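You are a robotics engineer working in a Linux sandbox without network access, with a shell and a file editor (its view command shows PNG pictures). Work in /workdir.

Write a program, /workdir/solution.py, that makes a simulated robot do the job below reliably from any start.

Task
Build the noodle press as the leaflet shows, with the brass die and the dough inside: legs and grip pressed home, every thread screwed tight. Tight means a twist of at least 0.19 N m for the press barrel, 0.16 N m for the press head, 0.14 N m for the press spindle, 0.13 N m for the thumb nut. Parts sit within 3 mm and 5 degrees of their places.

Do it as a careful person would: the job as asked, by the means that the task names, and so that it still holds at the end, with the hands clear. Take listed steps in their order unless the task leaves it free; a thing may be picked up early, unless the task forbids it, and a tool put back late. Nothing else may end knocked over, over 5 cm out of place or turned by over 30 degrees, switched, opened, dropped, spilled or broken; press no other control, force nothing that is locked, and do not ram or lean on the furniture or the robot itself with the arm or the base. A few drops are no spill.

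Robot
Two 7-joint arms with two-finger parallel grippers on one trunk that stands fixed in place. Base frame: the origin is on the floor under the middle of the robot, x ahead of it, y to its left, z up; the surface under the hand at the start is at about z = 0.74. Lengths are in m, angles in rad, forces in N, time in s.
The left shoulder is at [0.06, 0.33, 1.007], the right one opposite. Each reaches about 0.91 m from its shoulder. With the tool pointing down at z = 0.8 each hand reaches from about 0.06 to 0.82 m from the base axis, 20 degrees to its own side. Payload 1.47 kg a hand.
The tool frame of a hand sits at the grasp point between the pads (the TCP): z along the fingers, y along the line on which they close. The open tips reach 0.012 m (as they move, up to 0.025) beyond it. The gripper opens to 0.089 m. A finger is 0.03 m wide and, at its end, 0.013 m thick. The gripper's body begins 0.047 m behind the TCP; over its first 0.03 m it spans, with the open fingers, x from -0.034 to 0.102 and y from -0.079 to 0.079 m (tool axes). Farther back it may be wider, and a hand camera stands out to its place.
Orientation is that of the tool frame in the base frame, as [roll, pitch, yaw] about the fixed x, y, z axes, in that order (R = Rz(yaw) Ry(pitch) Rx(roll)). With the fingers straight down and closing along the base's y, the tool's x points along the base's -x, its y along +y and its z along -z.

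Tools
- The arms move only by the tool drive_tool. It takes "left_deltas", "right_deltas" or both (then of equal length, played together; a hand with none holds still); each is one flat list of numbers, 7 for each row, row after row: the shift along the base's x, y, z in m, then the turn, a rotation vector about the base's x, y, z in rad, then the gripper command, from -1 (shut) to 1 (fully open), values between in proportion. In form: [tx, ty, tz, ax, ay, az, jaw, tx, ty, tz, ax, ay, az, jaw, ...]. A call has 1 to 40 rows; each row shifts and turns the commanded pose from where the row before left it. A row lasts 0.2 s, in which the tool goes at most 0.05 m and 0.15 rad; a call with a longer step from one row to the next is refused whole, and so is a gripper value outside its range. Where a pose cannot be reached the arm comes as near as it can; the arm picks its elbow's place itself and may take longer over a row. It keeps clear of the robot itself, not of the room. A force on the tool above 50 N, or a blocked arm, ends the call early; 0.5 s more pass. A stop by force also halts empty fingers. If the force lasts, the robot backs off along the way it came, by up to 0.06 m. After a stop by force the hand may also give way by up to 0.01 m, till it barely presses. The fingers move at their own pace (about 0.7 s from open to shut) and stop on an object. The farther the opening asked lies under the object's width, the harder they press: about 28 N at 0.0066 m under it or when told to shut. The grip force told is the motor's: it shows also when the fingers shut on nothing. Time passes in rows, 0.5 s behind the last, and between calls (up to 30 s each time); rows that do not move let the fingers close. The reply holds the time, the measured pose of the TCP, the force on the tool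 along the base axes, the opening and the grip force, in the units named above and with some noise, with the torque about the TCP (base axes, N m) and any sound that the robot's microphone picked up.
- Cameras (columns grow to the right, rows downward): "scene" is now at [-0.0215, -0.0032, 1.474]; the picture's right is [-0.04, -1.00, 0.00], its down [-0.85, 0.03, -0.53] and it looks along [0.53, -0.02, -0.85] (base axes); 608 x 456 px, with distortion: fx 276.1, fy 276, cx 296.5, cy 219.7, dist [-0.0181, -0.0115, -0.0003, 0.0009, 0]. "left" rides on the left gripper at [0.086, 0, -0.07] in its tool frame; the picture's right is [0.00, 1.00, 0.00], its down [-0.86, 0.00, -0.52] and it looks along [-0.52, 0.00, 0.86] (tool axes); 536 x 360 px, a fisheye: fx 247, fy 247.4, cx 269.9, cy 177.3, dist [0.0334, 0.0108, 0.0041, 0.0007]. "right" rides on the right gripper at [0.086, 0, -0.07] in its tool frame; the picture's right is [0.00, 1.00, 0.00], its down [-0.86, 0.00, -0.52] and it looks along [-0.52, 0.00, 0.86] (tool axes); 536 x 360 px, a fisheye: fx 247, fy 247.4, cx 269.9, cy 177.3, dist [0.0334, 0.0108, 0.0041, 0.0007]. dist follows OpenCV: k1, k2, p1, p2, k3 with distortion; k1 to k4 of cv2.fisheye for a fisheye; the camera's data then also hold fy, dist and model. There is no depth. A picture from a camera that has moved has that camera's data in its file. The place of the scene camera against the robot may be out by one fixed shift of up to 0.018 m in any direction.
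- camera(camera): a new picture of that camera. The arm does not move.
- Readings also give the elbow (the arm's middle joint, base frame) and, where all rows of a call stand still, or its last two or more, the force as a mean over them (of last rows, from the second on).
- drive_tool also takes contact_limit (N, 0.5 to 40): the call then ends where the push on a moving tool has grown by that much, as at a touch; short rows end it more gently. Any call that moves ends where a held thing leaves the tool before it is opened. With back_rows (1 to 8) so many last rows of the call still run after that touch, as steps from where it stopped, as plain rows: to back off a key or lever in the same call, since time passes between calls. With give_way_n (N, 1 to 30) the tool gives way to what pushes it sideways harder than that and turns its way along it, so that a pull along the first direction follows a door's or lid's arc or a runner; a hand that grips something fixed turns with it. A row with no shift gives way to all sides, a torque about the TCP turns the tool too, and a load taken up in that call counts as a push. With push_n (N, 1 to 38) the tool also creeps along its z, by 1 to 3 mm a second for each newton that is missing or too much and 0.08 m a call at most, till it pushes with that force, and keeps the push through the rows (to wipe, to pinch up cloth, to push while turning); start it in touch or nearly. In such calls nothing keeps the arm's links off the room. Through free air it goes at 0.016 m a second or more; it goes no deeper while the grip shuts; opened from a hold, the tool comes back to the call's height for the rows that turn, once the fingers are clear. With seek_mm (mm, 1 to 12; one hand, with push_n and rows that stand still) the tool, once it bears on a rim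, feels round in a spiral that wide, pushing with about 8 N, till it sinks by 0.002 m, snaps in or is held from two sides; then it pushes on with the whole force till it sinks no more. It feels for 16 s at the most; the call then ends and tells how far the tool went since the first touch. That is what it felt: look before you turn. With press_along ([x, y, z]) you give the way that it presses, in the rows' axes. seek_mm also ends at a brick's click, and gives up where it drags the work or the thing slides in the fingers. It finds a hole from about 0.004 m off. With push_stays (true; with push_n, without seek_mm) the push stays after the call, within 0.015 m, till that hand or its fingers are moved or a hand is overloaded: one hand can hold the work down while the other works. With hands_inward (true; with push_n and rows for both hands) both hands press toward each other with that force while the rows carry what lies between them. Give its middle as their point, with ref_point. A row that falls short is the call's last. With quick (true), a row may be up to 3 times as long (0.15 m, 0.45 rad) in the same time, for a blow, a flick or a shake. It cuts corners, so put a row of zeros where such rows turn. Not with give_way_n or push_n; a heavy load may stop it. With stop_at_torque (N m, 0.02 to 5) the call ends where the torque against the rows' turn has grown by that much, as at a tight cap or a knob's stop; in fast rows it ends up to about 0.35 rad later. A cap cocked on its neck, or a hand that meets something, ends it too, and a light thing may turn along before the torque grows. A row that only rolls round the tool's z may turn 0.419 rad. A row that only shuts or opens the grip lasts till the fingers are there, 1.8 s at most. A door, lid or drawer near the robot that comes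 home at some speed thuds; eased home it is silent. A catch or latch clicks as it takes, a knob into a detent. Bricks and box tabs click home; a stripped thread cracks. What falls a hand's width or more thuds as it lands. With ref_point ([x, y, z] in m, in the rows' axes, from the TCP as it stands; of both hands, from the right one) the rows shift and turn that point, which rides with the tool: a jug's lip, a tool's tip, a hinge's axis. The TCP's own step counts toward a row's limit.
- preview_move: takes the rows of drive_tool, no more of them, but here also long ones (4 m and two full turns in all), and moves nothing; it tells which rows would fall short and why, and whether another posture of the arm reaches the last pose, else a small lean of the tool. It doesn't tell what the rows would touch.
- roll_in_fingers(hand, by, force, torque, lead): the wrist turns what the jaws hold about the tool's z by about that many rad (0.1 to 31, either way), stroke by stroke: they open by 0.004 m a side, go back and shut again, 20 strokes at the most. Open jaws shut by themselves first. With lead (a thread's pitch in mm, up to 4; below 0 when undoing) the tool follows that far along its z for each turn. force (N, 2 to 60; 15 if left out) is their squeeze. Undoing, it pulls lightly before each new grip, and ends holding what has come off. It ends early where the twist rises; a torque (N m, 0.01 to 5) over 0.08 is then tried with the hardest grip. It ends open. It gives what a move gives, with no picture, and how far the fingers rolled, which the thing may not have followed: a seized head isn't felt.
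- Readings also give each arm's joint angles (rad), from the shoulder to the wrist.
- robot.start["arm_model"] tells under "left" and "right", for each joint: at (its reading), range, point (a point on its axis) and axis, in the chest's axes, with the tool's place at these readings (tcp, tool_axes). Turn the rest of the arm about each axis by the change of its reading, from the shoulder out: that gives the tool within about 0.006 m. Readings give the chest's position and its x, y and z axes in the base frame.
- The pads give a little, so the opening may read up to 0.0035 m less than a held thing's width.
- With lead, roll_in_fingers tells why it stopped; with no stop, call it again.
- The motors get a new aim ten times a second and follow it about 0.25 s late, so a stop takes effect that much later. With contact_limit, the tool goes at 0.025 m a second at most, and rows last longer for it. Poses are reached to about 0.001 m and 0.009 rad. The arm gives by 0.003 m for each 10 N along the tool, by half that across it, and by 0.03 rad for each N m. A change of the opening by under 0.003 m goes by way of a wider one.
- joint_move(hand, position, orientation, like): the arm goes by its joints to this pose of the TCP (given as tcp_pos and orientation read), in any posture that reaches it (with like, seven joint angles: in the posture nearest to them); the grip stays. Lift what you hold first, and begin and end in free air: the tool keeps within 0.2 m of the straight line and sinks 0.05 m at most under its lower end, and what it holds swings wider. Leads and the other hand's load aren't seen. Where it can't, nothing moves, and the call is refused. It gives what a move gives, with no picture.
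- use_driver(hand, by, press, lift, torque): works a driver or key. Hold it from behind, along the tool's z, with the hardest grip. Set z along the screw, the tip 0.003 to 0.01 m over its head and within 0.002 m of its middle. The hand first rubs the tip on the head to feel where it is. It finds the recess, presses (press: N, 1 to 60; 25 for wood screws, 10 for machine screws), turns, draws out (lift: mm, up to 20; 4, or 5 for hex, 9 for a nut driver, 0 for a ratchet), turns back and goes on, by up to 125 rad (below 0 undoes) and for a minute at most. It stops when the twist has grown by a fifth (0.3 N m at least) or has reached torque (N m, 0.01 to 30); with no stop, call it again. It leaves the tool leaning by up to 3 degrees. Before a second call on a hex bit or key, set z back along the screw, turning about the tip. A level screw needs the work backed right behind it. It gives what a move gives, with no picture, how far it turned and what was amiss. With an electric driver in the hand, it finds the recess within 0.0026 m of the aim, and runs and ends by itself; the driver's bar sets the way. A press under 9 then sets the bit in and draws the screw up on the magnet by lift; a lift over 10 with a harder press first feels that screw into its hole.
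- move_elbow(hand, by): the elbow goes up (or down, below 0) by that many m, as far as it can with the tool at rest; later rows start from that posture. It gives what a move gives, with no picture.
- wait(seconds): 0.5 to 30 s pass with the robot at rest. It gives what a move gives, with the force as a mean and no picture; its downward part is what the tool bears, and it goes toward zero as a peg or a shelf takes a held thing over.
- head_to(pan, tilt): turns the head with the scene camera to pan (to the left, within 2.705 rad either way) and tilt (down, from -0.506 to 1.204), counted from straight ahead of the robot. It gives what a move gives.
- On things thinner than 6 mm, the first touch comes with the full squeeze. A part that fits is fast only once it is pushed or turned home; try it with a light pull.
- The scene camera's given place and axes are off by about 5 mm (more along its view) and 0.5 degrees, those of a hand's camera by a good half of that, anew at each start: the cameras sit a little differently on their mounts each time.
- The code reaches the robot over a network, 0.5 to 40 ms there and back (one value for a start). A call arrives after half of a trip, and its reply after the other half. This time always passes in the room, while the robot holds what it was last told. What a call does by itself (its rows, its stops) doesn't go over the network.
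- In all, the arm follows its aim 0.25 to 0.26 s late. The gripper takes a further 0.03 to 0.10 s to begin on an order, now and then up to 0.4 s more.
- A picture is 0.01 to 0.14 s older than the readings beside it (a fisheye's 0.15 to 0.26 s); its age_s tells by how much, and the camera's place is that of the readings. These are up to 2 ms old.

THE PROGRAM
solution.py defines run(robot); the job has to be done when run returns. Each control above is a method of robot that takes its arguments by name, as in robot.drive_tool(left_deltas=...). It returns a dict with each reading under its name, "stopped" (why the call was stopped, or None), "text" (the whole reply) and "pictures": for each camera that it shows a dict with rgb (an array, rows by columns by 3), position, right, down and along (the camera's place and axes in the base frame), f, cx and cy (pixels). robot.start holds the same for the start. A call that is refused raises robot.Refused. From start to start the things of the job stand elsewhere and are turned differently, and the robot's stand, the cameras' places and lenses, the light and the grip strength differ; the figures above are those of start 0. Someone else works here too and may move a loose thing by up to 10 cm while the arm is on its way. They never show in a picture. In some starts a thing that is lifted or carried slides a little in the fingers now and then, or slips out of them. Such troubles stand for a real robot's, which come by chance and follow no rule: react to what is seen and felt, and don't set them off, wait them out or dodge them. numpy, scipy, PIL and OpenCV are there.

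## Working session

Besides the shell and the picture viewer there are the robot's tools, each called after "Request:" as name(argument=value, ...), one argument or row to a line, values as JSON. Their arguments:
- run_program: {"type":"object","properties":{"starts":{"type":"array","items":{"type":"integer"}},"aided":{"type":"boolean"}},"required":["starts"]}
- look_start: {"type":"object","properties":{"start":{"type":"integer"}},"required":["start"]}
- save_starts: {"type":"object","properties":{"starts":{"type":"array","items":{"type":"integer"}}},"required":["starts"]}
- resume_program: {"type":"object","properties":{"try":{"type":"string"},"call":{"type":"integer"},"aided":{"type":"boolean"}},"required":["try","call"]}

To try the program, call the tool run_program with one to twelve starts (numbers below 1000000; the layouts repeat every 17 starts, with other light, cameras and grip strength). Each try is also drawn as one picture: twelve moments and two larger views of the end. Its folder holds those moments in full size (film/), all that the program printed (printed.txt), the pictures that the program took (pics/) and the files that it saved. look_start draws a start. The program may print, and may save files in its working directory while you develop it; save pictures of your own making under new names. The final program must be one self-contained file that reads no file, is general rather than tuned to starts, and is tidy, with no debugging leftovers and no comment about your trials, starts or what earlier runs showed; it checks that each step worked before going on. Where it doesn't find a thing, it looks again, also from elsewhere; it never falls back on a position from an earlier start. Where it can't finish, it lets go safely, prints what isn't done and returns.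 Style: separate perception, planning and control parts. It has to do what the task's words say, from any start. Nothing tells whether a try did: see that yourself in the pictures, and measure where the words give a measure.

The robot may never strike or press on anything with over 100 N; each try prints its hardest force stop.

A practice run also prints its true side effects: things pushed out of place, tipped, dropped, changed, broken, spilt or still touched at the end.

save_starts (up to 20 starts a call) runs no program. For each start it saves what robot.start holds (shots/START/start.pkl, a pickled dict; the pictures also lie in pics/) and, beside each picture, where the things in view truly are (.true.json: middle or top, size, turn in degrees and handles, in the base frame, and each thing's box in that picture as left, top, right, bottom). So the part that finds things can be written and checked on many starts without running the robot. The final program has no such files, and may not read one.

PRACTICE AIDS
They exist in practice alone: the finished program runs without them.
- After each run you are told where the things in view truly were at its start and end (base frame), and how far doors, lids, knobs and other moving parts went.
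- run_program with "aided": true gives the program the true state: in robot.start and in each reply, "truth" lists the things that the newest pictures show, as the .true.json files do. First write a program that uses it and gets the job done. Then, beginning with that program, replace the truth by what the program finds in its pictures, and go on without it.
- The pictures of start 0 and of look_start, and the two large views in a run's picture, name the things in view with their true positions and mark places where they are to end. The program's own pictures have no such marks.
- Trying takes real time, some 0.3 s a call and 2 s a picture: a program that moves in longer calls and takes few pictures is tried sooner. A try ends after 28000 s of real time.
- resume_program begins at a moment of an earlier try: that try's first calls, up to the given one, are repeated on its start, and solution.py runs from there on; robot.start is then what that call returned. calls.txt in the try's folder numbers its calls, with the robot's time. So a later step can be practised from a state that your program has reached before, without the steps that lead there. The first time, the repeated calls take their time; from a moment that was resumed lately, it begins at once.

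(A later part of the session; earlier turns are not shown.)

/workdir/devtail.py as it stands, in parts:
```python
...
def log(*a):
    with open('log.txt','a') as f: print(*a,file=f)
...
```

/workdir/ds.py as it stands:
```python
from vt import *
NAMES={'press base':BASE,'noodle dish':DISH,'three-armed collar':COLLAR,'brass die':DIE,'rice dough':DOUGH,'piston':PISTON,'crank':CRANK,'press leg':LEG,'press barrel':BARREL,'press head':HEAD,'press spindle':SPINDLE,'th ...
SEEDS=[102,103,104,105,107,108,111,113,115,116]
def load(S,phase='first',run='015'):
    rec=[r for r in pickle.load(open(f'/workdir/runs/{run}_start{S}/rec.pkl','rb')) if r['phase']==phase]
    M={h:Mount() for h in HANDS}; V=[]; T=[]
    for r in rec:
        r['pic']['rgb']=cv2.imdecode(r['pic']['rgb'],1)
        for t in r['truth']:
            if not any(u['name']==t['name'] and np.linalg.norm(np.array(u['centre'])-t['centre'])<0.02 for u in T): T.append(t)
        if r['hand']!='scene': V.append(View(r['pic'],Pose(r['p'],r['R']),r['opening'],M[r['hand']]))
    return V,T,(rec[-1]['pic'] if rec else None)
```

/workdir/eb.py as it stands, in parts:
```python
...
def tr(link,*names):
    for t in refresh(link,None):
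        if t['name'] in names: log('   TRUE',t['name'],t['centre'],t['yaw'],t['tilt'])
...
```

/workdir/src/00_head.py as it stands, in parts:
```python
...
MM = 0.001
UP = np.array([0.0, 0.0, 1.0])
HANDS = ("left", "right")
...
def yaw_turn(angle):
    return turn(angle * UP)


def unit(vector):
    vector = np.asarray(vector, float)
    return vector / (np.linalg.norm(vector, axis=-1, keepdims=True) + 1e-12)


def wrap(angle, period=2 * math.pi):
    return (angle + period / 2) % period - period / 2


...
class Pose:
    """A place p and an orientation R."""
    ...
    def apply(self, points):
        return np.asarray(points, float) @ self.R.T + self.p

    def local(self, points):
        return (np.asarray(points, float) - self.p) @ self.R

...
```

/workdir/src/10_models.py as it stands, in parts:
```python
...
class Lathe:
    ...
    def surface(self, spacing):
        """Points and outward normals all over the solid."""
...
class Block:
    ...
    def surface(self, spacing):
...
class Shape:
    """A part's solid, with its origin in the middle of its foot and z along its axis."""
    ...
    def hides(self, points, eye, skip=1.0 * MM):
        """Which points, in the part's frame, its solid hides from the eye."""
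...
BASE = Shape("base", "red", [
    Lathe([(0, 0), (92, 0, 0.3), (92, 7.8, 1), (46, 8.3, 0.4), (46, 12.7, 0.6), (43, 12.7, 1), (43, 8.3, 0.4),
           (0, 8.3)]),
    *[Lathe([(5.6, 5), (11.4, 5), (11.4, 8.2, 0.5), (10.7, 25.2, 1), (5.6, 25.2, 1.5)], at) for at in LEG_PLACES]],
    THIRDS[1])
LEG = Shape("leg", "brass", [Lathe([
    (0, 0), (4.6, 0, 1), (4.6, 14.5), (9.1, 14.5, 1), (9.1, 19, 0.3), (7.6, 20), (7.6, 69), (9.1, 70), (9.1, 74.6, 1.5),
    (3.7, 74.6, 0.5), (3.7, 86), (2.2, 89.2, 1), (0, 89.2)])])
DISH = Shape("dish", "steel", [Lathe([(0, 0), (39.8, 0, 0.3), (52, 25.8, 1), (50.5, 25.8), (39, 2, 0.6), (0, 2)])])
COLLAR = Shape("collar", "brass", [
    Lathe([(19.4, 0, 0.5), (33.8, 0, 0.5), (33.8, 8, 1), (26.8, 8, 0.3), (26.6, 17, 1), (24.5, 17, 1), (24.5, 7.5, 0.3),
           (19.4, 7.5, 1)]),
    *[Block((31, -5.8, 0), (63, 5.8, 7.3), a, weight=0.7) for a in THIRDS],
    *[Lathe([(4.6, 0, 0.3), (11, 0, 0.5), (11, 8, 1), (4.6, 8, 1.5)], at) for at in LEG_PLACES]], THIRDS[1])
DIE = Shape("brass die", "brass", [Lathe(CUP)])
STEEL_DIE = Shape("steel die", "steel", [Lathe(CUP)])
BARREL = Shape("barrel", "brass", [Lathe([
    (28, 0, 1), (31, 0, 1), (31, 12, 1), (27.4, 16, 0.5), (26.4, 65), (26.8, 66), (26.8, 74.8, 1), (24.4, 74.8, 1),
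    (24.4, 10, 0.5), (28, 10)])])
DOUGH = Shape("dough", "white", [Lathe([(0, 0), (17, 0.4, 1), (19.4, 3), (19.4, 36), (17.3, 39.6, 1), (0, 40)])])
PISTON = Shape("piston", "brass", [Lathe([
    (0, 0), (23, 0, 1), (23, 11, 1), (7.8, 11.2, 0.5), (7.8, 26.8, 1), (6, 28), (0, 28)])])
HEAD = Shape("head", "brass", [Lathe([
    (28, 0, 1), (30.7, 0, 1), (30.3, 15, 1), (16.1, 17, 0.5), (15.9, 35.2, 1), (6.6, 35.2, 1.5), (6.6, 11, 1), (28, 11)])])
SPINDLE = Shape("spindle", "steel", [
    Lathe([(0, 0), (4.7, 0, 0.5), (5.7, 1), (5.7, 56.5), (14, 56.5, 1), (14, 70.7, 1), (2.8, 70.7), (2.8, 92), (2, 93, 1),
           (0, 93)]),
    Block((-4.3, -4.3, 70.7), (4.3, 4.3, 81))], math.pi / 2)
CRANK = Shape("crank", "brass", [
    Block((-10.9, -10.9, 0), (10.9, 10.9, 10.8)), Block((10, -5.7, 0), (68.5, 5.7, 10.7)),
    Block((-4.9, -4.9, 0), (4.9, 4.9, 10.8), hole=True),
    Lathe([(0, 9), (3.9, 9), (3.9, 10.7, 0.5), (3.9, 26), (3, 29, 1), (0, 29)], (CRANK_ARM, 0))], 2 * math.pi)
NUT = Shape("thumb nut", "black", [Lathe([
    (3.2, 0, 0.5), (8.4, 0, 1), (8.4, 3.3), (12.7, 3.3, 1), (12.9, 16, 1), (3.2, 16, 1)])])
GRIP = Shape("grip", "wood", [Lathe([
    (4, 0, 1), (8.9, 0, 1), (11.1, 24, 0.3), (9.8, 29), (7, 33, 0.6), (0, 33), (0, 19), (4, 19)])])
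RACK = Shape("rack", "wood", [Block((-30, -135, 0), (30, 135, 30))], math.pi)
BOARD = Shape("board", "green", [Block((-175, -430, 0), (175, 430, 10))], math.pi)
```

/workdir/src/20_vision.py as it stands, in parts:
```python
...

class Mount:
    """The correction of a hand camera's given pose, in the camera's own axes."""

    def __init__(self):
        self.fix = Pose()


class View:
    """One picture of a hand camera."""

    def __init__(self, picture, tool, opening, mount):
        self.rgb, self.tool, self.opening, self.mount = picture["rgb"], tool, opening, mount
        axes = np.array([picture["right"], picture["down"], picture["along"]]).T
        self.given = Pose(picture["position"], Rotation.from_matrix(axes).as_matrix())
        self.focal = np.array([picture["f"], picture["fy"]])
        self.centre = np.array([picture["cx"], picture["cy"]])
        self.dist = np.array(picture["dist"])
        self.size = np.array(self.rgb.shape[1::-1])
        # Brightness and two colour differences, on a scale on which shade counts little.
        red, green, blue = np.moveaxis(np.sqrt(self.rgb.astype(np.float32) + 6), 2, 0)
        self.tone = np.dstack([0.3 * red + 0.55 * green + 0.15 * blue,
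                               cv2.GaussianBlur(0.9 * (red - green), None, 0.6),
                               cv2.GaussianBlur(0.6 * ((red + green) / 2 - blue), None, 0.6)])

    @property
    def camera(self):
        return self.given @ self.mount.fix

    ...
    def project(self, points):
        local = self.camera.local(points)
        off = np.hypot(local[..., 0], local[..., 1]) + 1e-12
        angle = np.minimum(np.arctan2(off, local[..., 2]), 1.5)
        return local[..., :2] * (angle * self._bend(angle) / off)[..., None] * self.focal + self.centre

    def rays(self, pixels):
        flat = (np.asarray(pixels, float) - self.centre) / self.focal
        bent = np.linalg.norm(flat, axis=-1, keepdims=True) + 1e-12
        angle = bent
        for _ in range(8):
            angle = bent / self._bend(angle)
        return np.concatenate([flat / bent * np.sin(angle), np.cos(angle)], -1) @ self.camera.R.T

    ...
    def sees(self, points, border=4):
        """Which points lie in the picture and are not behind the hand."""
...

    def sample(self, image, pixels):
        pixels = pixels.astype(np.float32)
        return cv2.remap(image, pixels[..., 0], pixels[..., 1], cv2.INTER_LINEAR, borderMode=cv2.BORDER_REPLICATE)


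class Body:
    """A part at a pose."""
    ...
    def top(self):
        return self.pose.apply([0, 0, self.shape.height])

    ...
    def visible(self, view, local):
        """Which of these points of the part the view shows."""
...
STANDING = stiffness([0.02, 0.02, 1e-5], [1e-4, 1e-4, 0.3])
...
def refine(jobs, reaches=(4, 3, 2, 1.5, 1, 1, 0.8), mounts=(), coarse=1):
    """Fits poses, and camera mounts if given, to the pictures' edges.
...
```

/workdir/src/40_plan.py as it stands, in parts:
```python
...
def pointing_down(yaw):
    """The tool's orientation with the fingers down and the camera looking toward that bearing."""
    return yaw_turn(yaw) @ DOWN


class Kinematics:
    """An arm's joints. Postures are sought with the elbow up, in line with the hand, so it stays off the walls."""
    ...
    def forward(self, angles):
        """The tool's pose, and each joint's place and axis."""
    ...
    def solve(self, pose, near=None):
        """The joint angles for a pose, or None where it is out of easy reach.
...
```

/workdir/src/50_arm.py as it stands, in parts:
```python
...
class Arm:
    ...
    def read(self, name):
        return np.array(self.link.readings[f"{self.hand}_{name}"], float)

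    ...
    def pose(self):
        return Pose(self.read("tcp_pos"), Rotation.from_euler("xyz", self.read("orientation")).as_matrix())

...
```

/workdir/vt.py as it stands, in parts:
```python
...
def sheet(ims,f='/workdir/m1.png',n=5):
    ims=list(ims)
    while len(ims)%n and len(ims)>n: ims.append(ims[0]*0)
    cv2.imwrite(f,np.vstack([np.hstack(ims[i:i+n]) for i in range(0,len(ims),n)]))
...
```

View /workdir/m1.png

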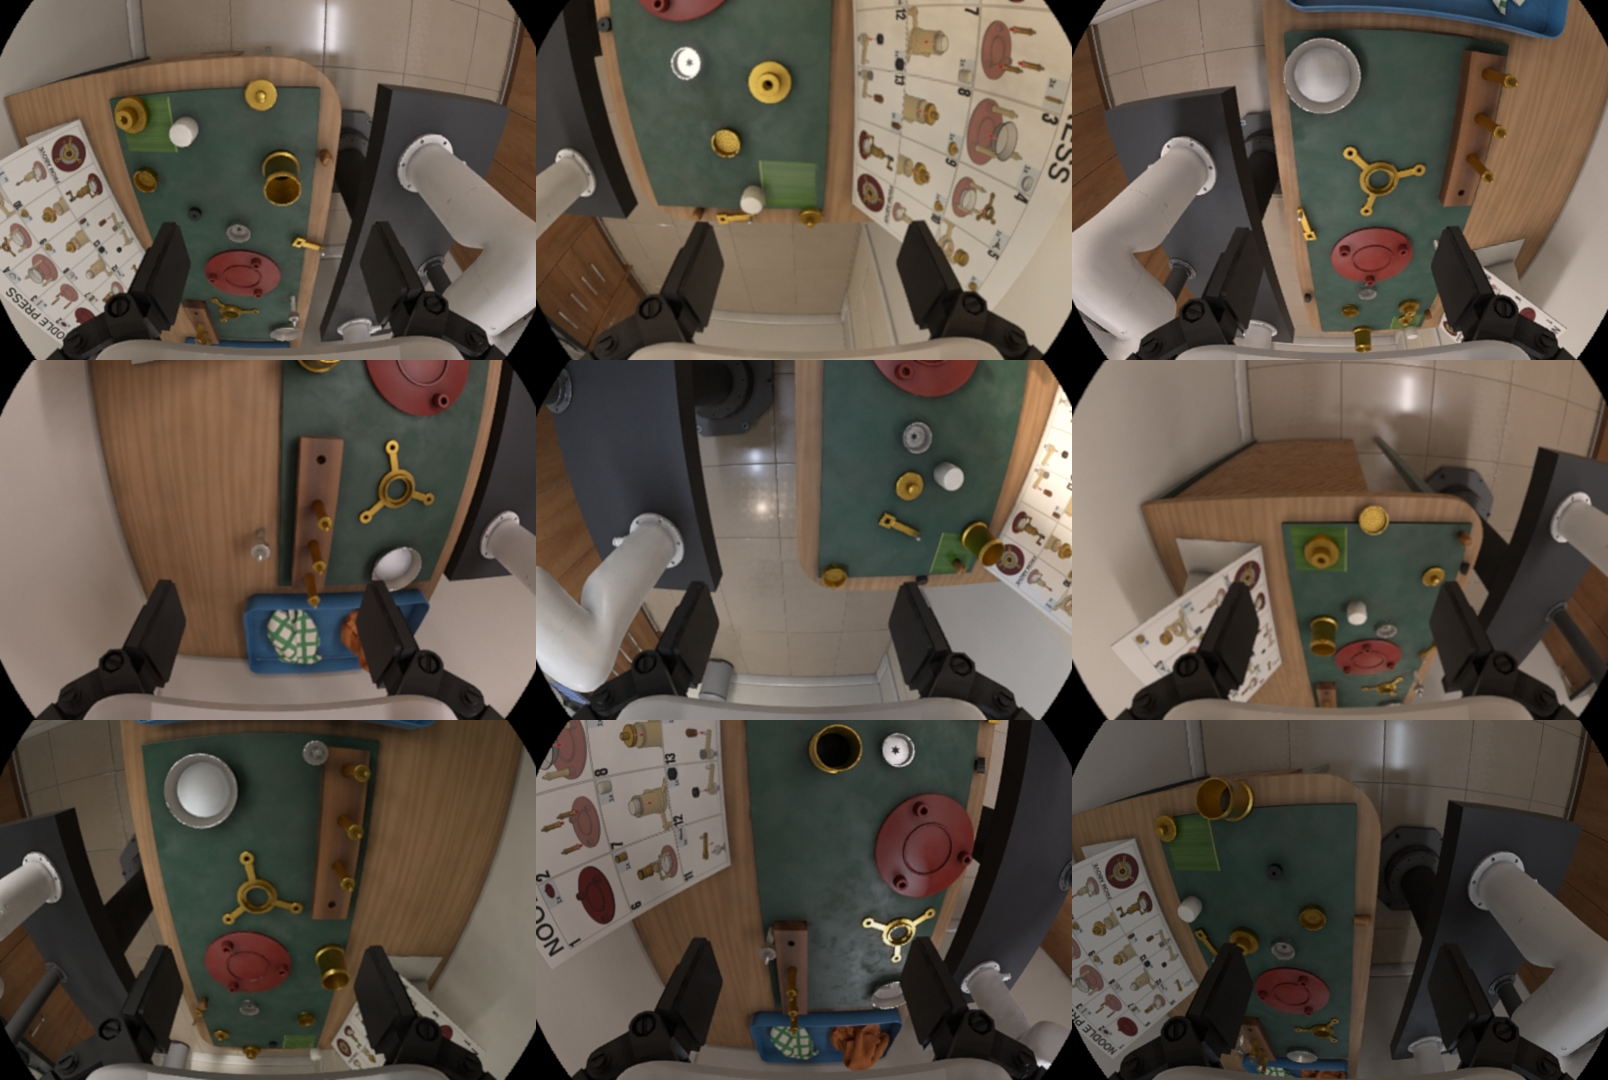

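```bash
cd /workdir && cat >> ds.py <<'EOF'
def true_body(t):
    sh=NAMES[t['name']]; yaw=math.radians(t['yaw']); c=np.array(t['centre'])
    if sh in (BASE,COLLAR): yaw+=math.pi/2
    R=yaw_turn(yaw); mid=(sh.low+sh.high)/2
    b=Body(sh,Pose(c-R@mid,R)); b.t=t; return b
def true_fixed(T):
    out=[]
    for n,sh in (('green board',BOARD),('wooden block',RACK)):
        t=[t for t in T if t['name']==n][0]; out.append(Body(sh,Pose(np.array(t['centre'])-[0,0,sh.height/2],yaw_turn(math.radians(t['yaw']+90)))))
    return out
EOF
cat > c1.py <<'EOF'
from ds import *
import scipy.ndimage as ndi
rng=np.random.default_rng(0); D={}
def feat(rgb):
    l=np.log(rgb.astype(np.float32)+8); return np.stack([l[...,0]-l[...,1],l[...,2]-l[...,1],l.mean(-1)],-1)
for S in SEEDS:
    V,T,_=load(S); B=[true_body(t) for t in T if t['name'] in NAMES]; board,rack=true_fixed(T)
    U=[b for b in B if b.t['tilt']<2]
    for h in HANDS: pass
    refine([(b,V,STANDING) for b in U if b.shape in (BASE,COLLAR,DISH,BARREL,DIE,PISTON,HEAD)],mounts=[V[0].mount,V[-1].mount],coarse=2,reaches=(3,2,1.5,1))
    refs=[]
    for v in V:
        F=feat(v.rgb)
        def take(P,skip=None):
            P=P[v.sees(P,8)]
            for b in B+[rack]:
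                if b is skip or not len(P): continue
                P=P[~b.shape.hides(b.pose.local(P),b.pose.local(v.camera.p))]
            px=np.round(v.project(P)).astype(int); return F[px[:,1],px[:,0]]
        g=take(board.pose.apply(np.c_[rng.uniform(-.16,.16,1500),rng.uniform(-.3,.42,1500),np.full(1500,0.01)]))
        ref=np.median(g,0); refs.append(ref)
        D.setdefault('board',[]).append((g-ref)[:300])
        wp=np.r_[np.c_[rng.uniform(.19,.35,300),rng.uniform(.1,.42,300),np.zeros(300)],np.c_[rng.uniform(-.195,-.182,200),rng.uniform(-.4,.42,200),np.zeros(200)]]
        D.setdefault('table',[]).append(take(board.pose.apply(wp))-ref)
        D.setdefault('leaf',[]).append(take(board.pose.apply(np.c_[rng.uniform(.1,.16,50),rng.uniform(-.42,-.37,50),np.full(50,0.011)]))-ref)
        for b in U+[rack]:
            P,N=b.shape.surface(); e=b.pose.local(v.camera.p)
            k=(unit(e-P)*N).sum(1)>rng.uniform(0.35,1,len(P)); P=(P-N*0.0002)[k]; P=P[b.visible(v,P+0.0004*N[k])]
            P=P[rng.permutation(len(P))[:150]]
            D.setdefault(b.shape.name,[]).append(take(b.pose.apply(P),b)-ref)
    refs=np.array(refs); print(S,refs[:6].mean(0),refs[:6].std(0),refs[6:].mean(0),refs[6:].std(0))
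D={k:np.vstack(v) for k,v in D.items()}; pickle.dump(D,open('col.pkl','wb'))
ims=[]
for k,a in D.items():
    print(f'{k:10s}',len(a),np.percentile(a,5,0).round(2),np.median(a,0).round(2),np.percentile(a,95,0).round(2))
    for (i,j,ri,rj) in ((0,1,(-0.3,1.5),(-1.7,0.5)),(2,1,(-1.6,1.8),(-1.7,0.5))):
        H=np.histogram2d(a[:,j],a[:,i],bins=(50,50),range=(rj,ri))[0]; H=np.sqrt(H/H.max())
        im=cv2.applyColorMap(cv2.resize((H*255).astype(np.uint8),(200,200),interpolation=cv2.INTER_NEAREST),cv2.COLORMAP_INFERNO)
        cv2.putText(im,k+(' u,v' if i==0 else ' l,v'),(3,14),0,0.45,(255,255,255)); im[-1]=im[:,-1]=128
        for t in np.arange(-1.5,1.6,0.5):
            x=int((t-ri[0])/(ri[1]-ri[0])*200); y=int((t-rj[0])/(rj[1]-rj[0])*200)
            if 0<=x<200: im[::4,x]=160 if t==0 else 70
            if 0<=y<200: im[y,::4]=160 if t==0 else 70
        ims.append(im)
sheet(ims,n=8)
EOF
python3 c1.py
```

```text
102 [-0.1478 -0.1192  4.2673] [0.0145 0.0086 0.0335] [-0.1489 -0.1227  4.2697] [0.0149 0.0103 0.0248]
103 [-0.1192 -0.2513  4.4953] [0.0137 0.0217 0.045 ] [-0.1117 -0.1959  4.3606] [0.0181 0.0212 0.0551]
104 [-0.138  -0.1135  4.4308] [0.0162 0.0094 0.0691] [-0.1852 -0.0839  4.3535] [0.0181 0.012  0.0884]
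105 [-0.0955 -0.1067  4.2971] [0.016  0.0061 0.0738] [-0.1731 -0.1018  4.1487] [0.0139 0.007  0.0573]
107 [-0.1363 -0.1318  4.2103] [0.0095 0.0221 0.0734] [-0.1789 -0.1148  4.1854] [0.0081 0.0315 0.0713]
108 [-0.2184 -0.074   4.4387] [0.0177 0.0113 0.0941] [-0.1371 -0.1347  4.3508] [0.0173 0.0134 0.0715]
111 [-0.1904 -0.1615  4.1282] [0.03   0.0137 0.0682] [-0.1493 -0.1464  4.2835] [0.0326 0.0168 0.0874]
113 [-0.1493 -0.1096  4.222 ] [0.0212 0.0092 0.0633] [-0.1236 -0.0718  4.1914] [0.0333 0.025  0.087 ]
115 [-0.1455 -0.1057  4.2368] [0.0175 0.0097 0.0647] [-0.1965 -0.1001  3.7807] [0.0134 0.0104 0.0545]
116 [-0.1323 -0.1541  4.3312] [0.0184 0.0116 0.1048] [-0.1413 -0.1507  4.2499] [0.0159 0.013  0.0589]
board      35677 [-0.06 -0.06 -0.27] [0. 0. 0.] [0.13 0.05 0.19]
table      30561 [ 0.31 -0.24  0.15] [ 0.4  -0.17  0.36] [ 0.47 -0.06  0.57]
leaf       1960 [-0.16 -0.68 -0.37] [-0.06 -0.45 -0.03] [ 0.07 -0.25  0.13]
base       15046 [ 0.53 -0.02 -0.5 ] [0.81 0.05 0.02] [1.06 0.11 0.32]
dish       8463 [0.12 0.01 0.17] [0.21 0.06 0.52] [0.26 0.12 1.13]
collar     9748 [ 0.18 -1.03 -0.72] [ 0.37 -0.58  0.27] [ 0.49 -0.23  0.92]
brass die  9010 [ 0.2  -1.49 -0.9 ] [ 0.4 -0.7 -0.1] [ 0.62 -0.28  0.67]
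dough      9181 [ 0.15 -0.04 -0.01] [0.2  0.05 0.86] [0.25 0.1  1.07]
piston     8820 [ 0.22 -1.2  -0.68] [ 0.39 -0.67  0.23] [ 0.52 -0.34  0.79]
leg        7936 [ 0.36 -1.22 -0.84] [ 0.56 -0.84 -0.44] [ 0.71 -0.39  0.28]
barrel     8493 [ 0.2  -1.56 -1.04] [ 0.39 -0.93 -0.61] [ 0.62 -0.36  0.5 ]
head       9469 [ 0.22 -1.43 -0.81] [ 0.42 -0.75  0.03] [ 0.57 -0.45  0.54]
spindle    4021 [ 0.16 -0.11 -0.09] [0.23 0.03 0.4 ] [0.36 0.11 0.87]
thumb nut  2266 [ 0.03 -0.05 -1.24] [ 0.19  0.09 -0.27] [0.28 0.14 0.14]
grip       2540 [ 0.26 -0.54 -0.82] [ 0.5  -0.33 -0.1 ] [ 0.59 -0.12  0.38]
steel die  12799 [ 0.07 -0.02 -0.32] [0.19 0.07 0.36] [0.25 0.13 1.11]
rack       6357 [ 0.38 -0.32 -0.6 ] [ 0.49 -0.19 -0.02] [ 0.57 -0.08  0.23]
crank      5415 [ 0.15 -1.12 -0.89] [ 0.37 -0.55  0.27] [ 0.5  -0.07  0.86]
```

View /workdir/m1.png

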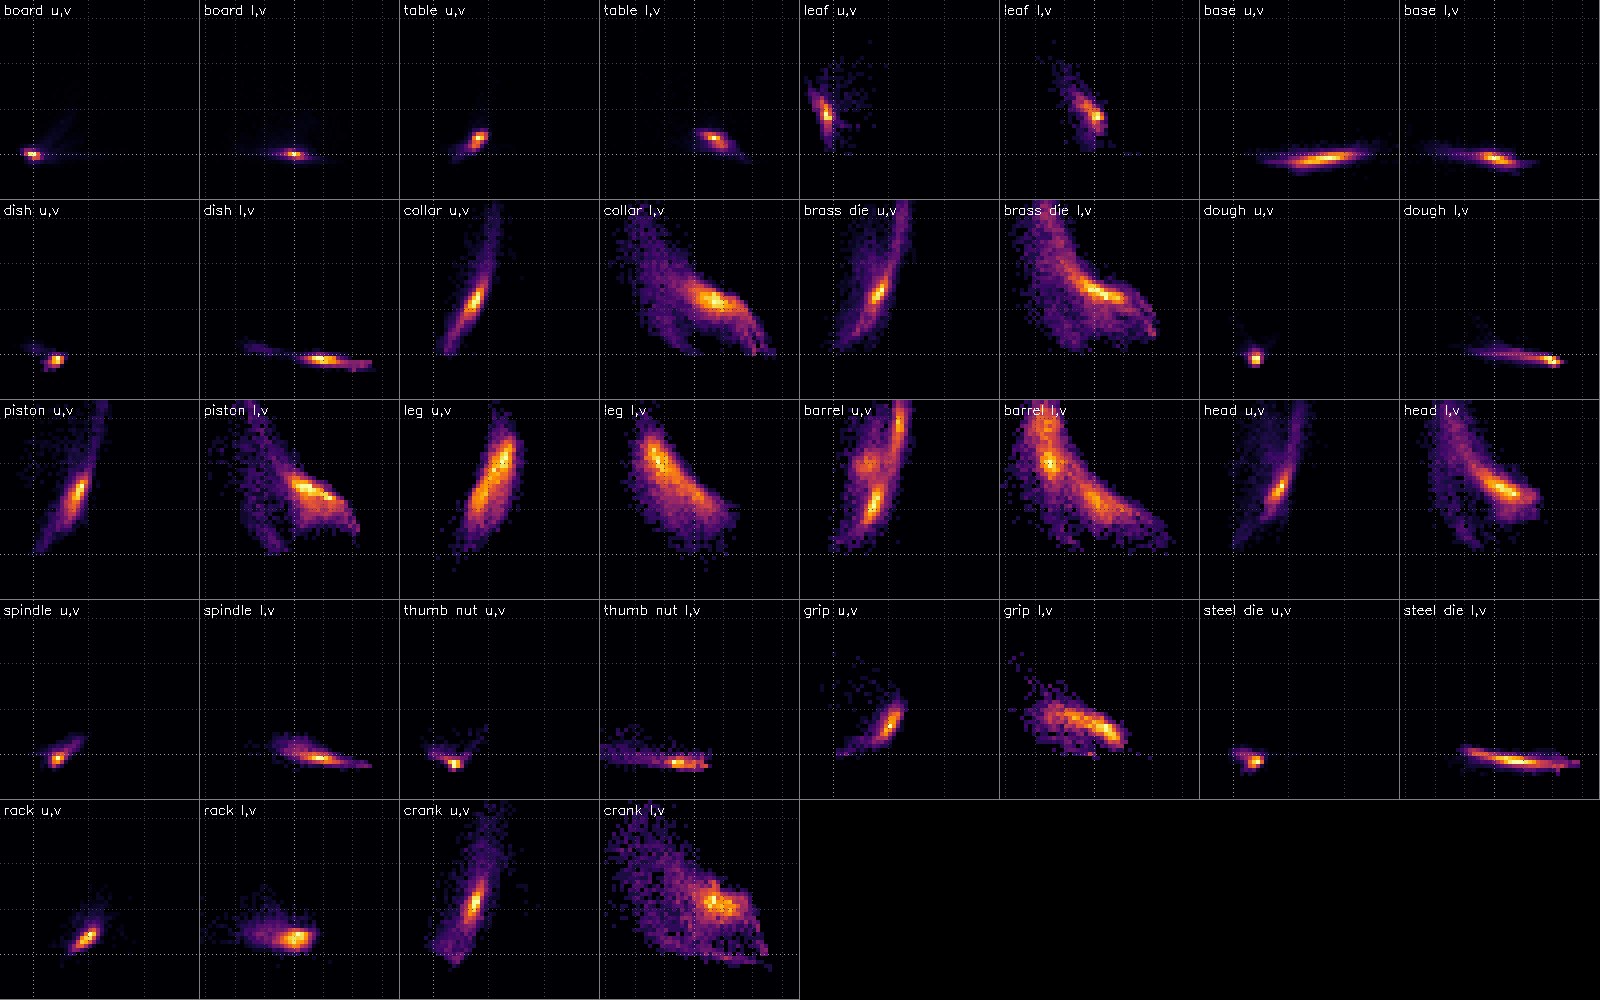

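```bash
cd /workdir && cat > c2.py <<'EOF'
import pickle,numpy as np
D=pickle.load(open('col.pkl','rb')); rng=np.random.default_rng(1)
G={'green':(['board'],2),'leaf':(['leaf'],1),'table':(['table'],2),'brown':(['rack'],2),'red':(['base'],2),'brass':(['collar','brass die','piston','leg','barrel','head','crank'],5),
 'steel':(['dish','spindle','steel die'],3),'white':(['dough'],2),'black':(['thumb nut'],2),'wood':(['grip'],3)}
for m,(ks,K) in G.items():
    X=np.vstack([D[k][rng.integers(len(D[k]),size=4000)] for k in ks]).astype(float); best=None
    for rep in range(4):
        mu=X[rng.integers(len(X),size=K)]; sd=np.tile(X.std(0),(K,1)); w=np.ones(K)/K
        for it in range(80):
            p=w*np.exp(-0.5*(((X[:,None]-mu)/sd)**2).sum(2))/sd.prod(1)/15.7; tot=p.sum(1,keepdims=True)+0.03
            r=p/tot; n=r.sum(0); w=n/n.sum(); mu=r.T@X/n[:,None]; sd=np.sqrt(np.einsum('nk,nkd->kd',r,(X[:,None]-mu)**2)/n[:,None]+np.array([0.02,0.02,0.05])**2)
        ll=np.log(tot).mean()
        if best is None or ll>best[0]: best=(ll,w,mu,sd)
    _,w,mu,sd=best
    print(f'    "{m}": ['+',\n        '.join('('+', '.join(f'{x:.2f}' for x in (w[k],*mu[k],*sd[k]))+')' for k in np.argsort(-w))+'],')
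EOF
python3 c2.py; python3 - <<'EOF'
import glob,pickle
exec(''.join(open(f).read() for f in sorted(glob.glob('/workdir/src/[0-4]*.py'))))
s=pickle.load(open('/workdir/shots/0/start.pkl','rb'))
for h in HANDS:
    k=Kinematics(s,h); y=k.shoulder[1]
    for x in (0.4,0.7):
        q=k.solve(Pose([x,y,0.78],pointing_down(np.pi))); print(h,q.round(2)); print(k.forward(q)[1].round(3).tolist())
EOF
```

```text
    "green": [(0.93, -0.00, 0.00, -0.00, 0.04, 0.03, 0.12),
        (0.07, 0.15, -0.05, -0.15, 0.12, 0.09, 0.33)],
    "leaf": [(1.00, -0.07, -0.45, -0.05, 0.05, 0.11, 0.14)],
    "table": [(0.69, 0.42, -0.19, 0.33, 0.04, 0.04, 0.12),
        (0.31, 0.37, -0.10, 0.45, 0.05, 0.04, 0.12)],
    "brown": [(0.51, 0.45, -0.14, -0.00, 0.05, 0.05, 0.16),
        (0.49, 0.52, -0.23, -0.10, 0.04, 0.06, 0.27)],
    "red": [(0.54, 0.89, 0.02, -0.09, 0.11, 0.04, 0.18),
        (0.46, 0.68, 0.08, 0.15, 0.11, 0.04, 0.14)],
    "brass": [(0.34, 0.41, -0.67, 0.15, 0.04, 0.09, 0.21),
        (0.27, 0.34, -0.49, 0.44, 0.05, 0.11, 0.28),
        (0.15, 0.60, -1.24, -0.70, 0.06, 0.26, 0.17),
        (0.15, 0.49, -0.87, -0.31, 0.07, 0.15, 0.18),
        (0.09, 0.30, -0.91, -0.75, 0.09, 0.28, 0.18)],
    "steel": [(0.72, 0.22, 0.05, 0.44, 0.04, 0.04, 0.19),
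        (0.14, 0.20, -0.03, -0.08, 0.12, 0.06, 0.24),
        (0.14, 0.16, 0.11, 0.99, 0.04, 0.03, 0.21)],
    "white": [(0.65, 0.20, 0.06, 0.93, 0.03, 0.03, 0.13),
        (0.35, 0.20, 0.00, 0.32, 0.04, 0.04, 0.27)],
    "black": [(0.77, 0.19, 0.10, -0.20, 0.04, 0.04, 0.23),
        (0.23, 0.11, 0.02, -0.79, 0.10, 0.05, 0.44)],
    "wood": [(0.49, 0.53, -0.41, -0.38, 0.05, 0.07, 0.29),
        (0.40, 0.48, -0.27, 0.18, 0.05, 0.07, 0.16),
        (0.11, 0.28, -0.14, -0.13, 0.11, 0.08, 0.40)],
left [-0.   -0.03  0.    2.72 -0.    0.45 -0.  ]
[[0.06, 0.33, 1.007], [0.06, 0.33, 1.007], [0.052, 0.33, 1.3], [0.105, 0.33, 1.301], [0.324, 0.33, 1.027], [0.324, 0.33, 1.027], [0.4, 0.33, 0.93]]
left [ 0.    0.79  0.    1.44 -0.    0.91 -0.  ]
[[0.06, 0.33, 1.007], [0.06, 0.33, 1.007], [0.269, 0.33, 1.213], [0.306, 0.33, 1.175], [0.624, 0.33, 1.027], [0.624, 0.33, 1.027], [0.7, 0.33, 0.93]]
right [ 0.   -0.03  0.    2.72  0.    0.45  0.  ]
[[0.06, -0.33, 1.007], [0.06, -0.33, 1.007], [0.052, -0.33, 1.3], [0.105, -0.33, 1.301], [0.324, -0.33, 1.027], [0.324, -0.33, 1.027], [0.4, -0.33, 0.93]]
right [ 0.    0.79  0.    1.44 -0.    0.91  0.  ]
[[0.06, -0.33, 1.007], [0.06, -0.33, 1.007], [0.269, -0.33, 1.213], [0.306, -0.33, 1.175], [0.624, -0.33, 1.027], [0.624, -0.33, 1.027], [0.7, -0.33, 0.93]]
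```

```bash
cd /workdir && python3 - <<'EOF'
s=open('src/10_models.py').read()
s=s.replace('''RACK = Shape("rack", "wood",''','''RACK = Shape("rack", "brown",''')
s=s.rstrip('\n')+'''
LOOSE_PARTS = [BASE, DISH, COLLAR, LEG, LEG, LEG, BARREL, HEAD, PISTON, DIE, CRANK, DOUGH, STEEL_DIE, SPINDLE, NUT, GRIP]

# Each material's colours against the board's green, as a mixture of normal spreads. A row holds the share, then the
# means and the spreads of: log of red over green, log of blue over green, log of brightness.
COLOURS = {
    "green": [(0.93, 0.0, 0.0, 0.0, 0.04, 0.03, 0.14), (0.07, 0.06, -0.02, -0.4, 0.06, 0.06, 0.35)],
    "leaf": [(1.0, -0.07, -0.45, -0.05, 0.06, 0.14, 0.2)],
    "table": [(0.66, 0.42, -0.19, 0.33, 0.04, 0.04, 0.14), (0.34, 0.37, -0.1, 0.45, 0.05, 0.04, 0.16)],
    "brown": [(0.5, 0.45, -0.14, 0.0, 0.05, 0.05, 0.16), (0.5, 0.52, -0.23, -0.1, 0.04, 0.06, 0.27)],
    "wood": [(0.55, 0.53, -0.41, -0.38, 0.06, 0.08, 0.3), (0.45, 0.48, -0.27, 0.15, 0.06, 0.07, 0.18)],
    "red": [(0.54, 0.89, 0.02, -0.09, 0.13, 0.05, 0.22), (0.46, 0.68, 0.08, 0.15, 0.12, 0.05, 0.17)],
    "brass": [(0.33, 0.41, -0.67, 0.15, 0.06, 0.11, 0.23), (0.27, 0.32, -0.47, 0.44, 0.07, 0.13, 0.32),
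              (0.15, 0.6, -1.24, -0.7, 0.08, 0.28, 0.2), (0.15, 0.49, -0.87, -0.31, 0.08, 0.17, 0.2),
              (0.1, 0.3, -0.85, -0.7, 0.1, 0.3, 0.25)],
    "steel": [(0.7, 0.22, 0.05, 0.44, 0.045, 0.05, 0.22), (0.15, 0.18, 0.0, -0.05, 0.06, 0.06, 0.26),
              (0.15, 0.16, 0.11, 0.99, 0.05, 0.04, 0.24)],
    "white": [(0.65, 0.2, 0.06, 0.93, 0.04, 0.04, 0.18), (0.35, 0.2, 0.0, 0.35, 0.045, 0.05, 0.28)],
    "black": [(0.7, 0.19, 0.1, -0.2, 0.05, 0.05, 0.25), (0.3, 0.14, 0.04, -0.85, 0.09, 0.06, 0.4)],
    "blue": [(1.0, -0.6, 0.4, 0.1, 0.35, 0.15, 0.4)],
    "other": [(1.0, 0.3, -0.2, 0.0, 0.5, 0.7, 0.9)],
}
LOOKALIKES = [{"steel", "white", "black"}, {"wood", "brown"}]

'''
open('src/10_models.py','w').write(s)
s=open('src/20_vision.py').read()
s=s.replace('''class Mount:
    """The correction of a hand camera's given pose, in the camera's own axes."""

    def __init__(self):
        self.fix = Pose()
''','''class Mount:
    """What is learnt about a hand camera."""

    def __init__(self):
        self.fix = Pose()       # the correction of its given pose, in its own axes
        self.green = None       # the board's colour as it shows it

    def balance(self, views):
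        colours = np.vstack([view.colours()[::3, ::3].reshape(-1, 3) for view in views])
        colours = colours[(colours[:, 0] < -0.04) & (np.abs(colours[:, 1] + 0.17) < 0.2) & (colours[:, 2] > 3)]
        self.green = np.median(colours, 0)
        for _ in range(4):
            self.green = np.median(colours[(np.abs(colours - self.green) < [0.08, 0.08, 0.5]).all(1)], 0)


def lookalikes(colour):
    return next((group for group in LOOKALIKES if colour in group), {colour})
''')
s=s.replace('''                               cv2.GaussianBlur(0.6 * ((red + green) / 2 - blue), None, 0.6)])
''','''                               cv2.GaussianBlur(0.6 * ((red + green) / 2 - blue), None, 0.6)])
        self._likelihoods = self._open = None
''')
s=s.replace('''    def sample(self, image, pixels):
        pixels = pixels.astype(np.float32)
        return cv2.remap(image, pixels[..., 0], pixels[..., 1], cv2.INTER_LINEAR, borderMode=cv2.BORDER_REPLICATE)
''','''    def open_pixels(self):
        """1 where the picture shows the room, 0 where it shows the hand or the lens's rim."""
        if self._open is None:
            pixels = np.stack(np.meshgrid(*[np.arange(1.5, size, 4) for size in self.size]), -1)
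            seen = self.sees(self.camera.p + self.rays(pixels), 0).astype(np.float32)
            self._open = cv2.resize(cv2.erode(seen, np.ones((3, 3))), tuple(self.size), interpolation=cv2.INTER_NEAREST)
        return self._open

    def colours(self):
        logs = np.log(cv2.GaussianBlur(self.rgb.astype(np.float32), None, 0.5) + 8)
        return np.dstack([logs[..., 0] - logs[..., 1], logs[..., 2] - logs[..., 1], logs.mean(2)])

    def chance(self, colour):
        """For each pixel, the chance that it shows this material rather than one that looks different."""
        if self._likelihoods is None:
            planes = np.moveaxis(self.colours() - self.mount.green, 2, 0).astype(np.float32)
            self._likelihoods = {
                name: sum(row[0] / math.prod(row[4:]) * np.exp(-0.5 * sum(
                    ((plane - mean) / spread) ** 2 for plane, mean, spread in zip(planes, row[1:4], row[4:])))
                    for row in rows) for name, rows in COLOURS.items()}
        own = self._likelihoods[colour]
        rivals = sum(value for name, value in self._likelihoods.items() if name not in lookalikes(colour))
        return own / (own + rivals + 1e-3)

    @staticmethod
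    def sample(image, pixels, border=cv2.BORDER_REPLICATE):
        pixels = pixels.astype(np.float32)
        return cv2.remap(image, pixels[..., 0], pixels[..., 1], cv2.INTER_LINEAR, borderMode=border)
''')
open('src/20_vision.py','w').write(s)
EOF
cat > src/30_table.py <<'EOF'
TABLE = 0.74


def level_grid(low, high, cell, height):
    """Points on a level; rows run along x and columns along y."""
    x, y = np.meshgrid(np.arange(low[0], high[0], cell), np.arange(low[1], high[1], cell), indexing="ij")
    return np.dstack([x, y, np.full(x.shape, height)])


def colour_map(views, colours, points):
    """How much of the views that show these points show one of these colours there."""
    total = weight = 0.0
    for view in views:
        pixels = view.project(points)
        steep = unit(view.camera.p - points)[..., 2] ** 2
        seen = view.sample(view.open_pixels(), pixels, cv2.BORDER_CONSTANT) * steep
        total = total + seen * sum(view.sample(view.chance(colour), pixels) for colour in colours)
        weight = weight + seen
    return total / (weight + 0.1)


def fit_slab(shape, views, points, mask, foot):
    """The body of a long box whose top face is the largest patch of the mask."""
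    labels, count = ndimage.label(ndimage.binary_opening(mask, iterations=2))
    if not count:
        return None
    patch = points[labels == 1 + np.bincount(labels.ravel())[1:].argmax()][:, :2]
    centre, sides, degrees = cv2.minAreaRect((patch / MM).astype(np.float32))
    if abs(max(sides) * MM / (2 * shape.high[1]) - 1) > 0.25:
        return None
    yaw = wrap(math.radians(degrees + 90 * (sides[0] > sides[1])), math.pi)
    body = Body(shape, Pose([centre[0] * MM, centre[1] * MM, foot], yaw_turn(yaw)))
    refine([(body, views, STANDING)], reaches=(4, 4, 3, 3, 2, 1.5, 1))
    return body


def find_board(views):
    points = level_grid((0.1, -0.75), (0.95, 0.8), 0.004, TABLE + BOARD.height)
    return fit_slab(BOARD, views, points, colour_map(views, ("green", "leaf"), points) > 0.4, TABLE)


def find_rack(views, board):
    points = board.pose.apply(level_grid(BOARD.low, BOARD.high, 0.003, BOARD.height + RACK.height))
    mask = ndimage.binary_closing(colour_map(views, ("brown", "table"), points) > 0.55, iterations=3)
    return fit_slab(RACK, views, points, mask, board.top[2])


def find_clutter(views, board):
    """Points on the outer faces of what stands round the board: the leaflet behind it and the tray beside it."""
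    cell, faces = 0.008, []
    local = level_grid((-0.3, -0.6), (0.5, 0.7), cell, 0.0)
    points = board.pose.apply(local)
    behind = (local[..., 0] > BOARD.high[0]) & (local[..., 1] > BOARD.low[1] - 0.02)
    for colours, where, height, slope in ((("white",), behind, 0.28, 2.7), (("blue",), local[..., 0] < 1, 0.08, 8.0)):
        mask = ndimage.binary_closing((colour_map(views, colours, points) > 0.5) & where, iterations=3)
        mask = ndimage.binary_opening(ndimage.binary_fill_holes(mask), iterations=3)
        tops = np.minimum(ndimage.distance_transform_edt(mask) * cell * slope, height)
        lows = ndimage.minimum_filter(tops, 3)
        faces += [points[mask] + (lows + share * (tops - lows))[mask][:, None] * UP for share in (0.1, 0.4, 0.7, 1.0)]
    return np.vstack(faces)


EOF
cat > f1.py <<'EOF'
from ds import *
ims=[]
for S in SEEDS:
    V,T,_=load(S); t=time.time()
    for m in {v.mount for v in V}: m.balance([v for v in V if v.mount is m])
    b=find_board(V); r=find_rack(V,b); C=find_clutter(V,b); tb,tr=true_fixed(T)
    print(S,V[0].mount.green,(b.pose.p-tb.pose.p)[:2]*1e3,round((b.pose.yaw-tb.pose.yaw)*1e3),round(b.support,2),r and ((r.pose.p-tr.pose.p)[:2]*1e3,round((r.pose.yaw-tr.pose.yaw)*1e3),round(r.support,2)),len(C),round(time.time()-t,1))
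    P=b.pose.apply(level_grid((-0.3,-0.6),(0.5,0.7),0.0025,0.0))
    tot=0;wt=0
    for v in V:
        px=v.project(P); w=v.sample(v.open_pixels(),px,cv2.BORDER_CONSTANT)*unit(v.camera.p-P)[...,2]**12; tot=tot+w[...,None]*v.sample(v.rgb,px); wt=wt+w
    im=np.clip(tot/(wt[...,None]+1e-9)*1.3,0,255).astype(np.uint8)[:,:,::-1].copy()
    for q in b.pose.local(C)[-0:][::1]: im[int((q[0]+0.3)/0.0025+.5)%320,int((q[1]+0.6)/0.0025+.5)%520]=(255*q[2]/0.28,0,255)
    ims.append(im[::-1,::-1])
sheet(ims[:9],n=3)
EOF
python3 f1.py
```

```text
102 [-0.149  -0.1164  4.2801] [-0.4721 -0.0826] 6 0.37 (array([ 4.3546, -0.6036]), 16, np.float64(0.31)) 8896 5.4
103 [-0.1213 -0.2536  4.5038] [ 1.4709 -0.0565] 1 0.53 (array([ 0.6963, -0.0554]), 1, np.float64(0.56)) 8708 4.2
104 [-0.1408 -0.1111  4.4393] [ 1.0308 -3.4828] -2 0.47 (array([ 0.5517, -5.0871]), -10, np.float64(0.55)) 9244 4.1
105 [-0.1002 -0.1037  4.3125] [ 1.4756 -0.7958] -1 0.52 (array([ 1.8799, -0.9981]), -3, np.float64(0.54)) 8708 3.9
107 [-0.1388 -0.1317  4.2279] [-0.8962 -0.7523] 2 0.41 (array([ 0.6686, -1.4583]), 12, np.float64(0.35)) 8272 4.0
108 [-0.2186 -0.0701  4.4685] [1.5075 1.0128] 1 0.5 (array([-0.0815, -0.0762]), 2, np.float64(0.55)) 9052 3.3
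111 [-0.2006 -0.1625  4.1491] [ 1.4272 -2.8732] 0 0.39 (array([ 2.1673, -1.5554]), -2, np.float64(0.46)) 9048 3.3
113 [-0.158  -0.1103  4.2418] [ 0.14   -1.6628] 1 0.37 (array([-1.0285, -0.4442]), 5, np.float64(0.48)) 9036 3.6
115 [-0.1498 -0.1035  4.2618] [3.1079 0.6912] 1 0.42 (array([ 4.1371, -1.8338]), 3, np.float64(0.36)) 8596 3.9
116 [-0.1307 -0.1513  4.3524] [1.8422 2.4938] 0 0.5 (array([1.2158, 2.5371]), -1, np.float64(0.69)) 8648 3.2
```

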